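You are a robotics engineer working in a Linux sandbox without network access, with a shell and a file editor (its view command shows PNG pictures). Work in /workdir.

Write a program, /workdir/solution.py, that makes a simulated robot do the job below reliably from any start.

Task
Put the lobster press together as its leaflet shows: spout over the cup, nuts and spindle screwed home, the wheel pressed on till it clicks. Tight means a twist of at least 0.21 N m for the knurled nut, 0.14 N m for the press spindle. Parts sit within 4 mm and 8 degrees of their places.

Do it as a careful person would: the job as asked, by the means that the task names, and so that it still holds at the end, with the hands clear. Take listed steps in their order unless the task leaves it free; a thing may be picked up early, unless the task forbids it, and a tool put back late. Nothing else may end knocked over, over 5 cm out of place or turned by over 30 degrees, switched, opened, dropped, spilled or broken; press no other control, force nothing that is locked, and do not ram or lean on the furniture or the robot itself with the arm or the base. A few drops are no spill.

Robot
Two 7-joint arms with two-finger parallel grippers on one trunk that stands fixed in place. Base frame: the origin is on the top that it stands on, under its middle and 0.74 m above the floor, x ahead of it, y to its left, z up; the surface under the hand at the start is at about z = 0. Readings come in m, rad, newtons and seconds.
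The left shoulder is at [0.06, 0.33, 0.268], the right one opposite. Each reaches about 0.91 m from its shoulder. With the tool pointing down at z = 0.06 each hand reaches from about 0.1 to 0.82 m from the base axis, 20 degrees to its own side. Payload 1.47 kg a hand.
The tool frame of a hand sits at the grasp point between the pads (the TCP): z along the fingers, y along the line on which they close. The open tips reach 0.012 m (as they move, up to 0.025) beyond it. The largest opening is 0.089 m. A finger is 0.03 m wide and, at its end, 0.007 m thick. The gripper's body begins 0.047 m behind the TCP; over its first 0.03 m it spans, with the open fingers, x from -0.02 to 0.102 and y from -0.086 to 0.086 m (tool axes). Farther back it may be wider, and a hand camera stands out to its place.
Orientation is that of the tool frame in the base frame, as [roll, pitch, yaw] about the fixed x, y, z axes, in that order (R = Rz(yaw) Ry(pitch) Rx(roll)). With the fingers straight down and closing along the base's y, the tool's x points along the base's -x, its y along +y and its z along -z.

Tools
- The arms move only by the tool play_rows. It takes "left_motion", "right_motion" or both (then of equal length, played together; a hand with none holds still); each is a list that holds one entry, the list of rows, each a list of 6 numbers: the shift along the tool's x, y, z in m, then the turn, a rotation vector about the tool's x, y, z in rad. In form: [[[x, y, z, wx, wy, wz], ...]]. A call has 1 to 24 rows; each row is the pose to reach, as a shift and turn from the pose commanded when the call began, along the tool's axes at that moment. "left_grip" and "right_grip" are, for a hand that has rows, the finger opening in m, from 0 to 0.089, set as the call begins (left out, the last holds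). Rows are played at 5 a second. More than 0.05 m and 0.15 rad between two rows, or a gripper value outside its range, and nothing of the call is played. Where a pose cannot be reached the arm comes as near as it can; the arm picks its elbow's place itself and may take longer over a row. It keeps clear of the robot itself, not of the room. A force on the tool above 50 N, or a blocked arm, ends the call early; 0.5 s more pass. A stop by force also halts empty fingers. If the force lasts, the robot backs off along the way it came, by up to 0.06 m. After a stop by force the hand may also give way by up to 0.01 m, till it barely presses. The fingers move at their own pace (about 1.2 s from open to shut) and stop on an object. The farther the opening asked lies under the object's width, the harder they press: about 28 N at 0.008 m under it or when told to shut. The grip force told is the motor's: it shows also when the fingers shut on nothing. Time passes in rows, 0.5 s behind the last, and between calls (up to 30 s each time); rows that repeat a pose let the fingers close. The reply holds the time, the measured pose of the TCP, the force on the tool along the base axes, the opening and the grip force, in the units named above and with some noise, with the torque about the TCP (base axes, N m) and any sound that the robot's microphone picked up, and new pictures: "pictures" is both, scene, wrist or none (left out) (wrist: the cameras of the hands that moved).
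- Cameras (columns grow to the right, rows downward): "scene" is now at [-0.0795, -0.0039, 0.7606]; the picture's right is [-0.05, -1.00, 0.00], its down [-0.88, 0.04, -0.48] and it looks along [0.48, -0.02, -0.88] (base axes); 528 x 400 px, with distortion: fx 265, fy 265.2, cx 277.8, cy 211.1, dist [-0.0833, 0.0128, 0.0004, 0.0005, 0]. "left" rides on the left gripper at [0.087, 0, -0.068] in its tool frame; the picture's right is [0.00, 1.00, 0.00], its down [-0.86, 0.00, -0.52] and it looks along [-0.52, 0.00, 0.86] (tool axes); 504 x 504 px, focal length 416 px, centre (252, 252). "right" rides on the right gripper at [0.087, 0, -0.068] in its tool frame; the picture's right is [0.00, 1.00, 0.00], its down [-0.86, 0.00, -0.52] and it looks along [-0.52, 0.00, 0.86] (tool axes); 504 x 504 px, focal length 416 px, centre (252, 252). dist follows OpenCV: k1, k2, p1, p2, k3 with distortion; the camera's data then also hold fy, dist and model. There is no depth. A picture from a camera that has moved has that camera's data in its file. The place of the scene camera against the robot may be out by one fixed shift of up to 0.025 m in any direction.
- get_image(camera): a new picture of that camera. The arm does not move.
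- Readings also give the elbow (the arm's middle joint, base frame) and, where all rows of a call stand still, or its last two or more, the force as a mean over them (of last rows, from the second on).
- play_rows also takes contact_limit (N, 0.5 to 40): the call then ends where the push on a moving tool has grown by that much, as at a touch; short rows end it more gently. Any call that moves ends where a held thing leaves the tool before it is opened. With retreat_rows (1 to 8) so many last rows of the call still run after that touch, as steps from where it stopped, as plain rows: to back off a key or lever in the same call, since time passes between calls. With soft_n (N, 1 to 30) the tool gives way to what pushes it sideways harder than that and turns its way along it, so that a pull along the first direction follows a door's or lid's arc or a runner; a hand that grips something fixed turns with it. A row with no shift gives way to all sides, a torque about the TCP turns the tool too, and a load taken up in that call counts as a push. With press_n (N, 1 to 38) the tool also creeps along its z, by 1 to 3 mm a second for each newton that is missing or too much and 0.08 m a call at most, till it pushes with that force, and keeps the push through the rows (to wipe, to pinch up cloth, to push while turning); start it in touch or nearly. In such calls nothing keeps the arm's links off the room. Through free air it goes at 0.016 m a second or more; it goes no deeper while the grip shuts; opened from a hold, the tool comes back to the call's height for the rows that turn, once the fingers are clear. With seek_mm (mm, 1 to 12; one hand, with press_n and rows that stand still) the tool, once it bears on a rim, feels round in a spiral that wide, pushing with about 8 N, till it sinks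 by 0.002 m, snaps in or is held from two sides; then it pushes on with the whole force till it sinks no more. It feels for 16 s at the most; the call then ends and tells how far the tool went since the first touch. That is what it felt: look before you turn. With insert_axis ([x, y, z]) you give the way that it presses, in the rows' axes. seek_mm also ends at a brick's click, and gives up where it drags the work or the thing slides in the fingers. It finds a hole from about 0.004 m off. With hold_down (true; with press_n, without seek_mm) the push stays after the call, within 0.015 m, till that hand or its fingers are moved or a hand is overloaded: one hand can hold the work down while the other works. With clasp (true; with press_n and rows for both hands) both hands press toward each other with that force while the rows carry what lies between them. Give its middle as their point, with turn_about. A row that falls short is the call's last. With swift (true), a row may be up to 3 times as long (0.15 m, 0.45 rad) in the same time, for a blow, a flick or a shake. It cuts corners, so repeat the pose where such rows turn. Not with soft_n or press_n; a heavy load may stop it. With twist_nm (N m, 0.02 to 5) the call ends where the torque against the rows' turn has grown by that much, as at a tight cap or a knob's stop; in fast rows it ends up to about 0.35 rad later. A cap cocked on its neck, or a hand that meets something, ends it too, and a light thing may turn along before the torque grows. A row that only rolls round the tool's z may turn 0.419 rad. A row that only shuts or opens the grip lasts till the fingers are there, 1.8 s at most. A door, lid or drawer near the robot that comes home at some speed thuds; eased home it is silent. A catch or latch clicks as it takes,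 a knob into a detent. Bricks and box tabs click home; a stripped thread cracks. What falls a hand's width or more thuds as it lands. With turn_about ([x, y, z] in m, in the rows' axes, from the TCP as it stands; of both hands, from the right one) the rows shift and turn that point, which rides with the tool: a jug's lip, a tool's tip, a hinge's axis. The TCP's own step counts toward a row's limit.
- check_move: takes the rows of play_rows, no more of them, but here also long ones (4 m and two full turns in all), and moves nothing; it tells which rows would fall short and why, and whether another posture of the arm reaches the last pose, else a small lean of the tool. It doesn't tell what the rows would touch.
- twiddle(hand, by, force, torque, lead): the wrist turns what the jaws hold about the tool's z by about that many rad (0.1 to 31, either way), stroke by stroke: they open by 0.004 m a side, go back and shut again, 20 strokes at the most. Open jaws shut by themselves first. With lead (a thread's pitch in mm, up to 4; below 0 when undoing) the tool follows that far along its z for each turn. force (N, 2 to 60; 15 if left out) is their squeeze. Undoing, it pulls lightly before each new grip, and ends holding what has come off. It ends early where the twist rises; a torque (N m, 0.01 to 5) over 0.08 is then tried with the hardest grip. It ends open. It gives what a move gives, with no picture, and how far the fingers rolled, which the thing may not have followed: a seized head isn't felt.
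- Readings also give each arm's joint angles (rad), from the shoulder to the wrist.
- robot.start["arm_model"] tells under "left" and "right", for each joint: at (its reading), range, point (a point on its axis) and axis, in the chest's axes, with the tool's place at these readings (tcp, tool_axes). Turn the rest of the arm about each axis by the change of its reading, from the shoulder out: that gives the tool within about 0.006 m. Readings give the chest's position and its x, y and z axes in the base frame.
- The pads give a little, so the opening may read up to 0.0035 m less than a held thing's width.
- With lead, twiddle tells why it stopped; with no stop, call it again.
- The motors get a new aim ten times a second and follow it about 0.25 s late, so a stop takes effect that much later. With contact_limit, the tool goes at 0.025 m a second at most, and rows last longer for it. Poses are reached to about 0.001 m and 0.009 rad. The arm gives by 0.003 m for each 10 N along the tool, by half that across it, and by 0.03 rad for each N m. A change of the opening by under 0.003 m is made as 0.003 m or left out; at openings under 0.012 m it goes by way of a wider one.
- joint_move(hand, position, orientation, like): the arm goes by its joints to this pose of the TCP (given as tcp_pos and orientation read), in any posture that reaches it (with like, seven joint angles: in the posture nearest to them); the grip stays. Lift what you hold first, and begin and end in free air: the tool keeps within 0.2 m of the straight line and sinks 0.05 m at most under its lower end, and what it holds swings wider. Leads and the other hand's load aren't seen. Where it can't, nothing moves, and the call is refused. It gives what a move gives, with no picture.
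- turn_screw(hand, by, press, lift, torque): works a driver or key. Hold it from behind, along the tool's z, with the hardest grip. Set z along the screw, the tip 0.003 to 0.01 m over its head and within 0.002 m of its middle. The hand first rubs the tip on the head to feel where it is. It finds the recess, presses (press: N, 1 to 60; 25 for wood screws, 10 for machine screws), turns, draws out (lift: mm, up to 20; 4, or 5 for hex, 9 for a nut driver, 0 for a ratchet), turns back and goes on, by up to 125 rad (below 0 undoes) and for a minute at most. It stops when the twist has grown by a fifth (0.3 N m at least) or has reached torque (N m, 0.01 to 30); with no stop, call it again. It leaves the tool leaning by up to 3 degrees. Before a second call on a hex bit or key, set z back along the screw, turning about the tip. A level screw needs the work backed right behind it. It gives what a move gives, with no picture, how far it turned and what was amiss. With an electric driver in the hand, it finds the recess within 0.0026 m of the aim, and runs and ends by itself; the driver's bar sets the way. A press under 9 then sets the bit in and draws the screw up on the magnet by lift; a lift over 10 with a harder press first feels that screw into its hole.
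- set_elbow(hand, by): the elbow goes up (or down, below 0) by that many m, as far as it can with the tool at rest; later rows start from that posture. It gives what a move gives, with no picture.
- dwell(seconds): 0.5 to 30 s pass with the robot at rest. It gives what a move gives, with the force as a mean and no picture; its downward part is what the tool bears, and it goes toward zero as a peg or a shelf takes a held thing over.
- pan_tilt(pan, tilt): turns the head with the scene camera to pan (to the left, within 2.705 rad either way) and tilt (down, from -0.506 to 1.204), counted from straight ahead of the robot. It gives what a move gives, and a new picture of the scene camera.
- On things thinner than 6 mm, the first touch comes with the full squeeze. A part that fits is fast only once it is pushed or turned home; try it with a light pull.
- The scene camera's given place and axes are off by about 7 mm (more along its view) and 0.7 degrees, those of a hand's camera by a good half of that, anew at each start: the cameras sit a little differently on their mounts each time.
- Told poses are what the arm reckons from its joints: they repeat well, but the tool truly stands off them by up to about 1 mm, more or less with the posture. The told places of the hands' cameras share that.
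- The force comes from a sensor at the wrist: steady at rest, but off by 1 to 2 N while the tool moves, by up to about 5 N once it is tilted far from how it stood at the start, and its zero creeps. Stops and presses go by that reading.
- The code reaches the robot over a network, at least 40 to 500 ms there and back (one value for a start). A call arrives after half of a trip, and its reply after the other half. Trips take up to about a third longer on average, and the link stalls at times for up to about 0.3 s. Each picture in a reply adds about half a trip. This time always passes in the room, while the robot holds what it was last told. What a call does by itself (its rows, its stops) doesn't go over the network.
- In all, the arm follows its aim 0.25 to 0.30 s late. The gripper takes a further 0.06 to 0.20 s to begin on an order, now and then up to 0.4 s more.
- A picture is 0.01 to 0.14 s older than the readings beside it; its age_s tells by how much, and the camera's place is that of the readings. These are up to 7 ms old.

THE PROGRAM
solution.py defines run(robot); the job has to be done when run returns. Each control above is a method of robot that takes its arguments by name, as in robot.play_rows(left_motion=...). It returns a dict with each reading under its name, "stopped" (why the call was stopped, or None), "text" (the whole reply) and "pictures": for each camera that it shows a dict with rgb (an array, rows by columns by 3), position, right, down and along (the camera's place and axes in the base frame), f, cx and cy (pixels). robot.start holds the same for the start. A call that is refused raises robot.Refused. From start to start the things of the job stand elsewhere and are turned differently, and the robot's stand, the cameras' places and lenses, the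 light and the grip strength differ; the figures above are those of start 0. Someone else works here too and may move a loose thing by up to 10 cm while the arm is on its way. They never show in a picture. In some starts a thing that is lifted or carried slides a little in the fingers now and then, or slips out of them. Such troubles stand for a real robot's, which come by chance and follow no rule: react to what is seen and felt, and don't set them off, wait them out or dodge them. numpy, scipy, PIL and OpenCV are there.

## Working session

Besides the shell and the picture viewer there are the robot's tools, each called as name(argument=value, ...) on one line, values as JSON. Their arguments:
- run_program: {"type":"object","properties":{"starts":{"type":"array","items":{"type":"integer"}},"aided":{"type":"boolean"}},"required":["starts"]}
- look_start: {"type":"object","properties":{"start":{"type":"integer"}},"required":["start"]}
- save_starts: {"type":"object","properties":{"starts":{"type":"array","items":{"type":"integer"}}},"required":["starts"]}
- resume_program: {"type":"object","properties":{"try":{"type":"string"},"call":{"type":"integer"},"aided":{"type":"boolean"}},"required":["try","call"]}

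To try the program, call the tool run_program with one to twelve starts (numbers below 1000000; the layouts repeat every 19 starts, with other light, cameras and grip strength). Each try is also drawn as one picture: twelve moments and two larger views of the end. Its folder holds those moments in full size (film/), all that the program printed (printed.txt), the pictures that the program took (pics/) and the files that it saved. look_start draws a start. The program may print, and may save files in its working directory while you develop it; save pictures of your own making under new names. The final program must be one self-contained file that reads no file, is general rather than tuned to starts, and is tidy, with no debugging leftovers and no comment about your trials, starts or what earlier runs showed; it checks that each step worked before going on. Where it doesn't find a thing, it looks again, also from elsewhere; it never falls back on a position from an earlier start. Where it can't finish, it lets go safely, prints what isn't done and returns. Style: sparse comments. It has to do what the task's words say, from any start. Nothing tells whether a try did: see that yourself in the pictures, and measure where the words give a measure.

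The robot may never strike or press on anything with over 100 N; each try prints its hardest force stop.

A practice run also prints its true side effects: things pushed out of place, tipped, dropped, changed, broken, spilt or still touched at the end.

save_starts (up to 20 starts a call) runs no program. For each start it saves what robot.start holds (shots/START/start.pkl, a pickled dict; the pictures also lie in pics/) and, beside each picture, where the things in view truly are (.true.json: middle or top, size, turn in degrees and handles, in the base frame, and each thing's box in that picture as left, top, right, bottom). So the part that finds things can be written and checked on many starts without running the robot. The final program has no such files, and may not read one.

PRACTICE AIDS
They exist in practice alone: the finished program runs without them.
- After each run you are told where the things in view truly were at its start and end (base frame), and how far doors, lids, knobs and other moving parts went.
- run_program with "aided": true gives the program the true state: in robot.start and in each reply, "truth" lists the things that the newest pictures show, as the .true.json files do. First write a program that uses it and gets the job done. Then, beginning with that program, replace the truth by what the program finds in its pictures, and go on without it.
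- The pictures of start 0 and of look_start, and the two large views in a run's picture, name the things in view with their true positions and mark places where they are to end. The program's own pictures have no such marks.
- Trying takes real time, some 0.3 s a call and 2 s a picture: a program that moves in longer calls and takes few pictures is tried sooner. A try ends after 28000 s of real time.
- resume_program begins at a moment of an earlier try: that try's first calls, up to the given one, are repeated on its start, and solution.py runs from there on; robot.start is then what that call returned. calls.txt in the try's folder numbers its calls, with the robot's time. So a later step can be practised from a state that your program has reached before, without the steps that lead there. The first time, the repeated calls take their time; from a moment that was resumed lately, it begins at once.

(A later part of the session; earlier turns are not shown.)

run_program(starts=[120,121,122,123,124,125,126,127,128,129,130,131])

```text
start 120: the program ran to its end; ended at 1345 s after 441 calls; force stops 0; side effects: none; picture: runs/037_start120/film.png
truly, at the start (base frame, m): juice pot middle [0.428, 0.18, 0.033], turned 95.0 degrees; strainer basket middle [0.503, 0.389, 0.041], turned -150.0 degrees; press ram middle [0.246, 0.208, 0.049], turned -46.0 degrees; sauce cup middle [0.157, -0.034, 0.016], turned 68.0 degrees; column foot middle [0.148, 0.08, 0.009], turned -90.0 degrees; fluted column middle [0.446, -0.178, 0.058], turned -90.0 degrees; column foot middle [0.45, -0.125, 0.009], turned 167.0 degrees; fluted column middle [0.446, -0.238, 0.058], turned -90.0 degrees; press bridge middle [0.218, -0.305, 0.014], turned 64.0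 degrees; knurled nut middle [0.172, -0.153, 0.013], turned 13.0 degrees; press spindle middle [0.224, 0.107, 0.029], turned -148.0 degrees; hand wheel middle [0.418, -0.313, 0.022], turned -90.0 degrees; lobster press leaflet middle [0.616, -0.002, 0.133], turned -92.0 degrees
truly, at the end (base frame, m): juice pot middle [0.372, 0.003, 0.053], turned -90.0 degrees; strainer basket middle [0.386, 0.003, 0.065], turned 149.0 degrees; press ram middle [0.386, 0.004, 0.077], turned -46.0 degrees; sauce cup middle [0.304, 0.004, 0.036], turned 48.0 degrees; column foot middle [0.386, 0.084, 0.029], turned 20.0 degrees; fluted column middle [0.386, 0.084, 0.088], turned -91.0 degrees; column foot middle [0.386, -0.077, 0.029], turned -53.0 degrees; fluted column middle [0.386, -0.076, 0.088], turned -90.0 degrees; press bridge middle [0.386, 0.004, 0.147], turned 90.0 degrees; knurled nut middle [0.386, -0.076, 0.168], turned -147.0 degrees; knurled nut middle [0.386, 0.084, 0.168], turned -41.0 degrees; press spindle middle [0.386, 0.004, 0.157], turned -94.0 degrees; hand wheel middle [0.386, 0.004, 0.185], turned -90.0 degrees; parts board middle [0.366, -0.258, 0.019], turned -90.0 degrees
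The foot: the foot had to be set down elsewhere first.
The press is put together.

start 121: the program ran to its end; ended at 1243 s after 419 calls; force stops 0; side effects: none; picture: runs/037_start121/film.png
truly, at the start (base frame, m): juice pot middle [0.352, 0.157, 0.033], turned -173.0 degrees; strainer basket middle [0.529, 0.218, 0.041], turned -80.0 degrees; press ram middle [0.357, 0.338, 0.049], turned 87.0 degrees; sauce cup middle [0.237, 0.173, 0.016], turned -66.0 degrees; column foot middle [0.191, -0.049, 0.009], turned 27.0 degrees; fluted column middle [0.446, -0.232, 0.058], turned -90.0 degrees; column foot middle [0.251, 0.075, 0.009], turned -151.0 degrees; fluted column middle [0.446, -0.292, 0.058], turned -90.0 degrees; press bridge middle [0.297, -0.452, 0.015], turned 78.0 degrees; knurled nut middle [0.159, -0.11, 0.013], turned 159.0 degrees; knurled nut middle [0.244, -0.112, 0.013], turned 49.0 degrees; press spindle middle [0.39, -0.512, 0.029], turned 105.0 degrees; hand wheel middle [0.507, -0.393, 0.015], turned 98.0 degrees; lobster press leaflet middle [0.597, -0.072, 0.133], turned -88.0 degrees; parts board middle [0.366, -0.313, 0.019], turned -90.0 degrees
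truly, at the end (base frame, m): juice pot middle [0.371, -0.046, 0.053], turned -91.0 degrees; strainer basket middle [0.387, -0.045, 0.065], turned -80.0 degrees; press ram middle [0.387, -0.045, 0.077], turned 87.0 degrees; sauce cup middle [0.303, -0.046, 0.036], turned -16.0 degrees; column foot middle [0.386, 0.033, 0.029], turned 147.0 degrees; fluted column middle [0.386, 0.034, 0.088], turned -89.0 degrees; column foot middle [0.387, -0.126, 0.029], turned -72.0 degrees; fluted column middle [0.386, -0.126, 0.088], turned -90.0 degrees; press bridge middle [0.387, -0.046, 0.147], turned 90.0 degrees; knurled nut middle [0.386, -0.126, 0.168], turned 131.0 degrees; knurled nut middle [0.386, 0.034, 0.168], turned 7.0 degrees; hand wheel middle [0.387, -0.046, 0.185], turned 91.0 degrees; parts board middle [0.366, -0.313, 0.019], turned -90.0 degrees
The press is put together.

start 122: the program ran to its end; ended at 1536 s after 481 calls; force stops 0; side effects: none; picture: runs/037_start122/film.png
truly, at the start (base frame, m): juice pot middle [0.348, 0.274, 0.033], turned 18.0 degrees; strainer basket middle [0.352, 0.436, 0.041], turned -67.0 degrees; press ram middle [0.218, 0.399, 0.049], turned 106.0 degrees; sauce cup middle [0.126, 0.214, 0.016], turned 148.0 degrees; column foot middle [0.121, -0.095, 0.009], turned 87.0 degrees; fluted column middle [0.396, -0.078, 0.058], turned -90.0 degrees; column foot middle [0.321, -0.021, 0.009], turned -77.0 degrees; fluted column middle [0.396, -0.138, 0.058], turned -90.0 degrees; press bridge middle [0.164, -0.252, 0.009], turned -75.0 degrees; knurled nut middle [0.132, 0.049, 0.013], turned 166.0 degrees; knurled nut middle [0.278, -0.329, 0.013], turned -172.0 degrees; press spindle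 middle [0.188, 0.074, 0.029], turned -27.0 degrees; hand wheel middle [0.393, -0.234, 0.022], turned 112.0 degrees; lobster press leaflet middle [0.557, 0.073, 0.133], turned -89.0 degrees; parts board middle [0.316, -0.158, 0.019], turned -90.0 degrees
truly, at the end (base frame, m): juice pot middle [0.322, 0.104, 0.053], turned -91.0 degrees; strainer basket middle [0.336, 0.103, 0.065], turned -43.0 degrees; press ram middle [0.336, 0.103, 0.077], turned 150.0 degrees; sauce cup middle [0.254, 0.103, 0.036], turned 127.0 degrees; column foot middle [0.336, 0.184, 0.029], turned 117.0 degrees; fluted column middle [0.336, 0.185, 0.088], turned -96.0 degrees; column foot middle [0.336, 0.023, 0.029], turned 135.0 degrees; fluted column middle [0.336, 0.024, 0.088], turned -85.0 degrees; press bridge middle [0.336, 0.104, 0.147], turned 90.0 degrees; knurled nut middle [0.336, 0.184, 0.168], turned 144.0 degrees; knurled nut middle [0.336, 0.024, 0.168], turned 171.0 degrees; press spindle middle [0.336, 0.104, 0.157], turned -24.0 degrees; hand wheel middle [0.336, 0.104, 0.185], turned 90.0 degrees
The basket: slipped out of the fingers.
The nut: is no longer where it was.
The press is put together.

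start 123: the program ran to its end; ended at 1336 s after 480 calls; force stops 0; side effects: none; picture: runs/037_start123/film.png
truly, at the start (base frame, m): juice pot middle [0.372, 0.355, 0.033], turned -131.0 degrees; strainer basket middle [0.233, 0.303, 0.041], turned 0.0 degrees; press ram middle [0.062, 0.111, 0.049], turned 147.0 degrees; sauce cup middle [0.225, 0.215, 0.016], turned -134.0 degrees; fluted column middle [0.346, -0.128, 0.058], turned -90.0 degrees; column foot middle [0.364, -0.021, 0.009], turned -105.0 degrees; fluted column middle [0.346, -0.188, 0.058], turned -90.0 degrees; press bridge middle [0.186, -0.185, 0.017], turned -69.0 degrees; knurled nut middle [0.152, 0.07, 0.013], turned 91.0 degrees; knurled nut middle [0.102, -0.112, 0.013], turned 58.0 degrees; press spindle middle [0.047, -0.22, 0.029], turned 160.0 degrees; hand wheel middle [0.495, -0.302, 0.014], turned 106.0 degrees; lobster press leaflet middle [0.521, 0.013, 0.133], turned -92.0 degrees; parts board middle [0.266, -0.208, 0.019], turned -90.0 degrees
truly, at the end (base frame, m): juice pot middle [0.271, 0.054, 0.053], turned -90.0 degrees; strainer basket middle [0.286, 0.054, 0.065], turned -1.0 degrees; press ram middle [0.285, 0.054, 0.077], turned 148.0 degrees; sauce cup middle [0.205, 0.054, 0.036], turned -75.0 degrees; column foot middle [0.286, 0.133, 0.029], turned -12.0 degrees; fluted column middle [0.286, 0.134, 0.088], turned -91.0 degrees; column foot middle [0.286, -0.027, 0.029], turned -41.0 degrees; fluted column middle [0.286, -0.026, 0.088], turned -91.0 degrees; press bridge middle [0.287, 0.054, 0.147], turned -90.0 degrees; knurled nut middle [0.286, -0.026, 0.168], turned 75.0 degrees; knurled nut middle [0.286, 0.134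, 0.168], turned 25.0 degrees; press spindle middle [0.287, 0.054, 0.157], turned 173.0 degrees; hand wheel middle [0.287, 0.054, 0.185], turned 90.0 degrees
The foot: can't be grasped as it lies.
The foot: can't be grasped as it lies.
The foot: had to be pushed elsewhere first.
The foot: the foot had to be set down elsewhere first.
The press is put together.

start 124: the program ran to its end; ended at 1335 s after 450 calls; force stops 0; side effects: none; picture: runs/037_start124/film.png
truly, at the start (base frame, m): juice pot middle [0.444, 0.296, 0.033], turned -69.0 degrees; strainer basket middle [0.474, 0.447, 0.041], turned 81.0 degrees; press ram middle [0.218, 0.422, 0.049], turned 60.0 degrees; sauce cup middle [0.207, 0.229, 0.016], turned -177.0 degrees; column foot middle [0.244, 0.124, 0.009], turned 12.0 degrees; fluted column middle [0.446, -0.078, 0.058], turned -90.0 degrees; column foot middle [0.478, 0.002, 0.009], turned 66.0 degrees; fluted column middle [0.446, -0.138, 0.058], turned -90.0 degrees; press bridge middle [0.221, -0.174, 0.014], turned -127.0 degrees; knurled nut middle [0.279, -0.046, 0.021], turned -150.0 degrees; knurled nut middle [0.326, -0.306, 0.013], turned 155.0 degrees; press spindle middle [0.403, -0.125, 0.037], turned -32.0 degrees; hand wheel middle [0.494, -0.252, 0.015], turned 12.0 degrees; parts board middle [0.366, -0.158, 0.019], turned -90.0 degrees; lobster press leaflet middle [0.631, 0.132, 0.133], turned -91.0 degrees
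truly, at the end (base frame, m): juice pot middle [0.372, 0.104, 0.053], turned -89.0 degrees; strainer basket middle [0.387, 0.104, 0.065], turned 81.0 degrees; press ram middle [0.387, 0.104, 0.077], turned 61.0 degrees; sauce cup middle [0.305, 0.104, 0.036], turned -164.0 degrees; column foot middle [0.386, 0.185, 0.029], turned -41.0 degrees; fluted column middle [0.386, 0.024, 0.088], turned -90.0 degrees; column foot middle [0.387, 0.024, 0.029], turned -15.0 degrees; fluted column middle [0.386, 0.183, 0.088], turned -91.0 degrees; press bridge middle [0.387, 0.103, 0.147], turned -90.0 degrees; knurled nut middle [0.386, 0.184, 0.168], turned -170.0 degrees; knurled nut middle [0.386, 0.024, 0.168], turned 132.0 degrees; press spindle middle [0.387, 0.103, 0.157], turned -59.0 degrees; hand wheel middle [0.387, 0.103, 0.185], turned 30.0 degrees; parts board middle [0.366, -0.158, 0.019], turned -90.0 degrees
The foot: the foot had to be set down elsewhere first.
The press is put together.

start 125: the program ran to its end; ended at 1475 s after 453 calls; force stops 0; side effects: none; picture: runs/037_start125/film.png
truly, at the start (base frame, m): juice pot middle [0.302, 0.256, 0.033], turned 84.0 degrees; strainer basket middle [0.445, 0.374, 0.041], turned 180.0 degrees; press ram middle [0.183, 0.45, 0.049], turned 61.0 degrees; sauce cup middle [0.47, 0.114, 0.016], turned -129.0 degrees; column foot middle [0.209, 0.138, 0.009], turned -166.0 degrees; fluted column middle [0.446, -0.078, 0.058], turned -90.0 degrees; column foot middle [0.389, -0.346, 0.009], turned 56.0 degrees; fluted column middle [0.446, -0.138, 0.058], turned -90.0 degrees; press bridge middle [0.146, -0.048, 0.009], turned 64.0 degrees; knurled nut middle [0.187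, -0.248, 0.013], turned 124.0 degrees; knurled nut middle [0.243, -0.336, 0.013], turned -133.0 degrees; press spindle middle [0.351, -0.013, 0.029], turned 82.0 degrees; hand wheel middle [0.418, -0.213, 0.022], turned -90.0 degrees; lobster press leaflet middle [0.628, 0.132, 0.133], turned -89.0 degrees; parts board middle [0.366, -0.158, 0.019], turned -90.0 degrees
truly, at the end (base frame, m): juice pot middle [0.371, 0.104, 0.053], turned -91.0 degrees; strainer basket middle [0.386, 0.104, 0.065], turned -161.0 degrees; press ram middle [0.386, 0.104, 0.077], turned 41.0 degrees; sauce cup middle [0.305, 0.104, 0.036], turned -129.0 degrees; column foot middle [0.387, 0.024, 0.029], turned -166.0 degrees; fluted column middle [0.386, 0.024, 0.088], turned -90.0 degrees; column foot middle [0.386, 0.184, 0.029], turned 136.0 degrees; fluted column middle [0.386, 0.184, 0.088], turned -90.0 degrees; press bridge middle [0.387, 0.104, 0.147], turned 90.0 degrees; knurled nut middle [0.386, 0.024, 0.168], turned 101.0 degrees; knurled nut middle [0.386, 0.184, 0.168], turned -166.0 degrees; press spindle middle [0.387, 0.104, 0.157], turned 113.0 degrees; hand wheel middle [0.387, 0.104, 0.185], turned -90.0 degrees; parts board middle [0.366, -0.158, 0.019], turned -90.0 degrees
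The press is put together.

start 126: the program ran to its end; ended at 1832 s after 683 calls; force stops 0; side effects: none; picture: runs/037_start126/film.png
truly, at the start (base frame, m): juice pot middle [0.281, 0.189, 0.033], turned 90.0 degrees; strainer basket middle [0.403, 0.323, 0.041], turned -60.0 degrees; press ram middle [0.201, 0.344, 0.049], turned -96.0 degrees; sauce cup middle [0.06, 0.182, 0.016], turned -81.0 degrees; column foot middle [0.269, -0.309, 0.017], turned 3.0 degrees; fluted column middle [0.335, -0.17, 0.058], turned -90.0 degrees; fluted column middle [0.335, -0.23, 0.058], turned -90.0 degrees; press bridge middle [0.169, -0.25, 0.017], turned -90.0 degrees; knurled nut middle [0.226, -0.22, 0.021], turned -138.0 degrees; knurled nut middle [0.058, -0.215, 0.013], turned 136.0 degrees; press spindle middle [0.392, -0.005, 0.029], turned 153.0 degrees; hand wheel middle [0.375, -0.332, 0.02], turned 71.0 degrees; lobster press leaflet middle [0.529, -0.028, 0.133], turned -89.0 degrees; parts board middle [0.255, -0.25, 0.019], turned -90.0 degrees
truly, at the end (base frame, m): juice pot middle [0.272, 0.005, 0.053], turned -91.0 degrees; strainer basket middle [0.287, 0.004, 0.065], turned -77.0 degrees; press ram middle [0.287, 0.004, 0.077], turned -102.0 degrees; sauce cup middle [0.204, 0.004, 0.036], turned -21.0 degrees; column foot middle [0.286, 0.085, 0.029], turned 113.0 degrees; fluted column middle [0.287, 0.084, 0.088], turned -90.0 degrees; column foot middle [0.285, -0.076, 0.029], turned -95.0 degrees; fluted column middle [0.287, -0.076, 0.088], turned -90.0 degrees; press bridge middle [0.285, 0.003, 0.147], turned -90.0 degrees; knurled nut middle [0.286, 0.084, 0.168], turned -161.0 degrees; knurled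 nut middle [0.286, -0.076, 0.168], turned 108.0 degrees; press spindle middle [0.285, 0.003, 0.157], turned 118.0 degrees; hand wheel middle [0.285, 0.003, 0.185], turned 90.0 degrees
The foot: the foot had to be set down elsewhere first.
The foot: slipped out of the fingers.
The foot: the foot had to be set down elsewhere first.
The foot: slipped out of the fingers.
The foot: the foot had to be set down elsewhere first.
The foot: the foot had to be set down elsewhere first.
The foot: the foot had to be set down elsewhere first.
The foot: slipped out of the fingers.
The foot: the foot had to be set down elsewhere first.
The foot: lies otherwise than it seemed.
The foot: the foot had to be set down elsewhere first.
The foot: slipped out of the fingers.
The foot: the foot had to be set down elsewhere first.
The press is put together.

start 127: the program ran to its end; ended at 1279 s after 461 calls; force stops 0; side effects: none; picture: runs/037_start127/film.png
truly, at the start (base frame, m): juice pot middle [0.452, 0.332, 0.033], turned 3.0 degrees; strainer basket middle [0.179, 0.466, 0.041], turned 109.0 degrees; press ram middle [0.179, 0.101, 0.049], turned 26.0 degrees; sauce cup middle [0.352, 0.331, 0.016], turned 131.0 degrees; column foot middle [0.641, -0.192, 0.009], turned -103.0 degrees; fluted column middle [0.446, -0.078, 0.058], turned -90.0 degrees; column foot middle [0.164, 0.009, 0.009], turned -22.0 degrees; fluted column middle [0.446, -0.138, 0.058], turned -90.0 degrees; press bridge middle [0.33, -0.328, 0.009], turned -14.0 degrees; knurled nut middle [0.354, -0.02, 0.013], turned 19.0 degrees; knurled nut middle [0.156, -0.101, 0.013], turned -73.0 degrees; press spindle middle [0.456, 0.126, 0.029], turned -15.0 degrees; hand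 wheel middle [0.418, -0.213, 0.022], turned -90.0 degrees; lobster press leaflet middle [0.62, 0.101, 0.133], turned -91.0 degrees; parts board middle [0.366, -0.158, 0.019], turned -90.0 degrees
truly, at the end (base frame, m): juice pot middle [0.37, 0.104, 0.053], turned -90.0 degrees; strainer basket middle [0.385, 0.104, 0.065], turned 110.0 degrees; press ram middle [0.386, 0.104, 0.077], turned 26.0 degrees; sauce cup middle [0.304, 0.104, 0.036], turned 132.0 degrees; column foot middle [0.386, 0.025, 0.029], turned -64.0 degrees; fluted column middle [0.386, 0.185, 0.088], turned -73.0 degrees; column foot middle [0.385, 0.184, 0.029], turned 38.0 degrees; fluted column middle [0.386, 0.024, 0.088], turned -90.0 degrees; press bridge middle [0.385, 0.104, 0.147], turned -90.0 degrees; knurled nut middle [0.386, 0.024, 0.168], turned -9.0 degrees; knurled nut middle [0.386, 0.184, 0.168], turned -93.0 degrees; press spindle middle [0.385, 0.104, 0.157], turned 38.0 degrees; hand wheel middle [0.385, 0.104, 0.185], turned -91.0 degrees; parts board middle [0.366, -0.158, 0.019], turned -90.0 degrees
The bridge: there is no clear way for the arm.
The wheel: is no longer where it was.
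The press is put together.

start 128: the program ran to its end; ended at 1187 s after 423 calls; force stops 0; side effects: none; picture: runs/037_start128/film.png
truly, at the start (base frame, m): juice pot middle [0.343, 0.31, 0.033], turned -104.0 degrees; strainer basket middle [0.397, 0.493, 0.041], turned 89.0 degrees; press ram middle [0.276, 0.444, 0.049], turned -118.0 degrees; sauce cup middle [0.185, 0.244, 0.016], turned 94.0 degrees; column foot middle [0.155, 0.008, 0.009], turned 130.0 degrees; fluted column middle [0.396, -0.078, 0.058], turned -90.0 degrees; column foot middle [0.191, 0.084, 0.009], turned -40.0 degrees; fluted column middle [0.396, -0.138, 0.058], turned -90.0 degrees; press bridge middle [0.23, -0.158, 0.017], turned -90.0 degrees; knurled nut middle [0.442, -0.031, 0.013], turned -54.0 degrees; knurled nut middle [0.206, -0.294, 0.013], turned 13.0 degrees; press spindle middle [0.275, -0.201, 0.037], turned 12.0 degrees; hand wheel middle [0.395, -0.231, 0.022], turned -70.0 degrees; lobster press leaflet middle [0.566, 0.221, 0.133], turned -92.0 degrees; parts board middle [0.316, -0.158, 0.019], turned -90.0 degrees
truly, at the end (base frame, m): juice pot middle [0.322, 0.105, 0.053], turned -90.0 degrees; strainer basket middle [0.336, 0.104, 0.065], turned 69.0 degrees; press ram middle [0.337, 0.103, 0.077], turned -118.0 degrees; sauce cup middle [0.254, 0.104, 0.036], turned 63.0 degrees; column foot middle [0.336, 0.184, 0.029], turned -159.0 degrees; fluted column middle [0.336, 0.184, 0.088], turned -71.0 degrees; column foot middle [0.336, 0.024, 0.029], turned 19.0 degrees; fluted column middle [0.336, 0.025, 0.088], turned -90.0 degrees; press bridge middle [0.336, 0.104, 0.147], turned -90.0 degrees; knurled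 nut middle [0.336, 0.184, 0.168], turned -83.0 degrees; knurled nut middle [0.336, 0.024, 0.168], turned 31.0 degrees; press spindle middle [0.336, 0.104, 0.157], turned 5.0 degrees; hand wheel middle [0.336, 0.104, 0.185], turned -30.0 degrees
The press is put together.

start 129: the program ran to its end; ended at 1365 s after 468 calls; force stops 0; side effects: none; picture: runs/037_start129/film.png
truly, at the start (base frame, m): juice pot middle [0.416, 0.292, 0.033], turned -87.0 degrees; strainer basket middle [0.474, 0.476, 0.041], turned -45.0 degrees; press ram middle [0.177, 0.261, 0.049], turned 169.0 degrees; sauce cup middle [0.239, 0.034, 0.016], turned -20.0 degrees; column foot middle [0.304, -0.059, 0.017], turned -95.0 degrees; fluted column middle [0.446, -0.078, 0.058], turned -90.0 degrees; column foot middle [0.359, -0.333, 0.009], turned 167.0 degrees; fluted column middle [0.446, -0.138, 0.058], turned -90.0 degrees; press bridge middle [0.253, -0.203, 0.017], turned -72.0 degrees; knurled nut middle [0.484, -0.021, 0.013], turned -131.0 degrees; knurled nut middle [0.37, -0.19, 0.021], turned -137.0 degrees; press spindle middle [0.121, -0.018, 0.029], turned -171.0 degrees; hand wheel middle [0.475, -0.245, 0.022], turned -174.0 degrees; lobster press leaflet middle [0.627, 0.13, 0.133], turned -89.0 degrees; parts board middle [0.366, -0.158, 0.019], turned -90.0 degrees
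truly, at the end (base frame, m): juice pot middle [0.372, 0.103, 0.053], turned -89.0 degrees; strainer basket middle [0.386, 0.103, 0.065], turned -64.0 degrees; press ram middle [0.386, 0.104, 0.077], turned 146.0 degrees; sauce cup middle [0.303, 0.103, 0.036], turned -18.0 degrees; column foot middle [0.386, 0.183, 0.029], turned -137.0 degrees; fluted column middle [0.386, 0.184, 0.088], turned -89.0 degrees; column foot middle [0.386, 0.025, 0.029], turned 76.0 degrees; fluted column middle [0.386, 0.024, 0.088], turned -90.0 degrees; press bridge middle [0.387, 0.104, 0.147], turned -90.0 degrees; knurled nut middle [0.386, 0.184, 0.168], turned -159.0 degrees; knurled nut middle [0.386, 0.024, 0.168], turned -152.0 degrees; press spindle middle [0.387, 0.104, 0.157], turned 132.0 degrees; hand wheel middle [0.387, 0.104, 0.185], turned -150.0 degrees; parts board middle [0.366, -0.158, 0.019], turned -90.0 degrees
The ram: is no longer where it was.
The bridge: lies otherwise than it seemed.
The bridge: can't be grasped as it lies.
The nut: slipped out of the fingers.
The press is put together.

start 130: the program ran to its end; ended at 1361 s after 468 calls; force stops 0; side effects: none; picture: runs/037_start130/film.png
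truly, at the start (base frame, m): juice pot middle [0.365, 0.155, 0.033], turned -70.0 degrees; strainer basket middle [0.292, 0.348, 0.041], turned -56.0 degrees; press ram middle [0.226, 0.108, 0.049], turned -165.0 degrees; sauce cup middle [0.076, 0.111, 0.016], turned -125.0 degrees; column foot middle [0.416, -0.032, 0.009], turned -5.0 degrees; fluted column middle [0.419, -0.278, 0.058], turned -89.0 degrees; column foot middle [0.445, -0.38, 0.017], turned -96.0 degrees; fluted column middle [0.42, -0.338, 0.058], turned -89.0 degrees; press bridge middle [0.179, -0.42, 0.014], turned 6.0 degrees; knurled nut middle [0.329, -0.181, 0.013], turned 24.0 degrees; knurled nut middle [0.267, -0.197, 0.013], turned -111.0 degrees; press spindle middle [0.497, -0.279, 0.029], turned 100.0 degrees; hand wheel middle [0.082, -0.176, 0.014], turned 83.0 degrees; parts board middle [0.34, -0.359, 0.019], turned -89.0 degrees; lobster press leaflet middle [0.573, -0.031, 0.133], turned -90.0 degrees
truly, at the end (base frame, m): juice pot middle [0.321, -0.046, 0.053], turned -90.0 degrees; strainer basket middle [0.336, -0.046, 0.065], turned -56.0 degrees; press ram middle [0.336, -0.046, 0.077], turned -163.0 degrees; sauce cup middle [0.253, -0.046, 0.036], turned -139.0 degrees; column foot middle [0.335, -0.126, 0.029], turned -25.0 degrees; fluted column middle [0.336, 0.034, 0.088], turned -89.0 degrees; column foot middle [0.336, 0.034, 0.029], turned 35.0 degrees; fluted column middle [0.336, -0.126, 0.088], turned -90.0 degrees; press bridge middle [0.336, -0.046, 0.147], turned 90.0 degrees; knurled nut middle [0.336, -0.126, 0.168], turned 2.0 degrees; knurled nut middle [0.336, 0.034, 0.168], turned -123.0 degrees; press spindle middle [0.336, -0.046,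 0.157], turned 113.0 degrees; hand wheel middle [0.336, -0.046, 0.185], turned 89.0 degrees; parts board middle [0.34, -0.359, 0.019], turned -89.0 degrees
The foot: the foot had to be set down elsewhere first.
The nut: slipped out of the fingers.
The press is put together.

start 131: the program ran to its end; ended at 1459 s after 477 calls; force stops 0; side effects: none; picture: runs/037_start131/film.png
truly, at the start (base frame, m): juice pot middle [0.348, 0.151, 0.033], turned -58.0 degrees; strainer basket middle [0.452, 0.335, 0.041], turned 34.0 degrees; press ram middle [0.271, 0.336, 0.049], turned 132.0 degrees; sauce cup middle [0.144, 0.002, 0.016], turned 7.0 degrees; column foot middle [0.116, 0.066, 0.009], turned -160.0 degrees; fluted column middle [0.407, -0.144, 0.058], turned -87.0 degrees; column foot middle [0.292, -0.302, 0.017], turned -135.0 degrees; fluted column middle [0.41, -0.204, 0.058], turned -87.0 degrees; press bridge middle [0.239, -0.132, 0.017], turned 170.0 degrees; knurled nut middle [0.095, -0.176, 0.013], turned -168.0 degrees; press spindle middle [0.414, -0.03, 0.029], turned -3.0 degrees; hand wheel middle [0.431, -0.296, 0.022], turned 75.0 degrees; lobster press leaflet middle [0.578, 0.031, 0.133], turned -89.0 degrees; parts board middle [0.331, -0.228, 0.019], turned -87.0 degrees
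truly, at the end (base frame, m): juice pot middle [0.321, 0.005, 0.053], turned -90.0 degrees; strainer basket middle [0.337, 0.003, 0.065], turned 60.0 degrees; press ram middle [0.337, 0.004, 0.077], turned 133.0 degrees; sauce cup middle [0.255, 0.004, 0.036], turned -3.0 degrees; column foot middle [0.336, -0.076, 0.029], turned 49.0 degrees; fluted column middle [0.336, -0.076, 0.088], turned -87.0 degrees; column foot middle [0.336, 0.085, 0.029], turned -25.0 degrees; fluted column middle [0.336, 0.084, 0.088], turned -86.0 degrees; press bridge middle [0.336, 0.004, 0.147], turned 90.0 degrees; knurled nut middle [0.336, 0.084, 0.168], turned -152.0 degrees; knurled nut middle [0.336, -0.076, 0.168], turned 21.0 degrees; press spindle middle [0.336, 0.004, 0.157], turned -48.0 degrees; hand wheel middle [0.336, 0.004, 0.185], turned 90.0 degrees
The nut: is no longer where it was.
The nut: slipped out of the fingers.
The wheel: slipped out of the fingers.
The press is put together.
```

```bash
cd /workdir && wc -l solution.py && cmp solution.py tmp/final_v1.py && echo same && ls runs | tail -20
```

```text
2463 solution.py
same
036_start23
036_start26
036_start27
036_start29
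036_start30
036_start33
036_start34
036_start36
037_start120
037_start121
037_start122
037_start123
037_start124
037_start125
037_start126
037_start127
037_start128
037_start129
037_start130
037_start131
```

```bash
cd /workdir && ls runs/037_start126 runs/037_start121 && cat runs/037_start126/printed.txt | head -60
```

```text
runs/037_start121:
calls.txt
film
film.png
pics
printed.txt
solution.py

runs/037_start126:
calls.txt
film
film.png
pics
printed.txt
solution.py
The foot: the foot had to be set down elsewhere first.
The foot: slipped out of the fingers.
The foot: the foot had to be set down elsewhere first.
The foot: slipped out of the fingers.
The foot: the foot had to be set down elsewhere first.
The foot: the foot had to be set down elsewhere first.
The foot: the foot had to be set down elsewhere first.
The foot: slipped out of the fingers.
The foot: the foot had to be set down elsewhere first.
The foot: lies otherwise than it seemed.
The foot: the foot had to be set down elsewhere first.
The foot: slipped out of the fingers.
The foot: the foot had to be set down elsewhere first.
The press is put together.
```

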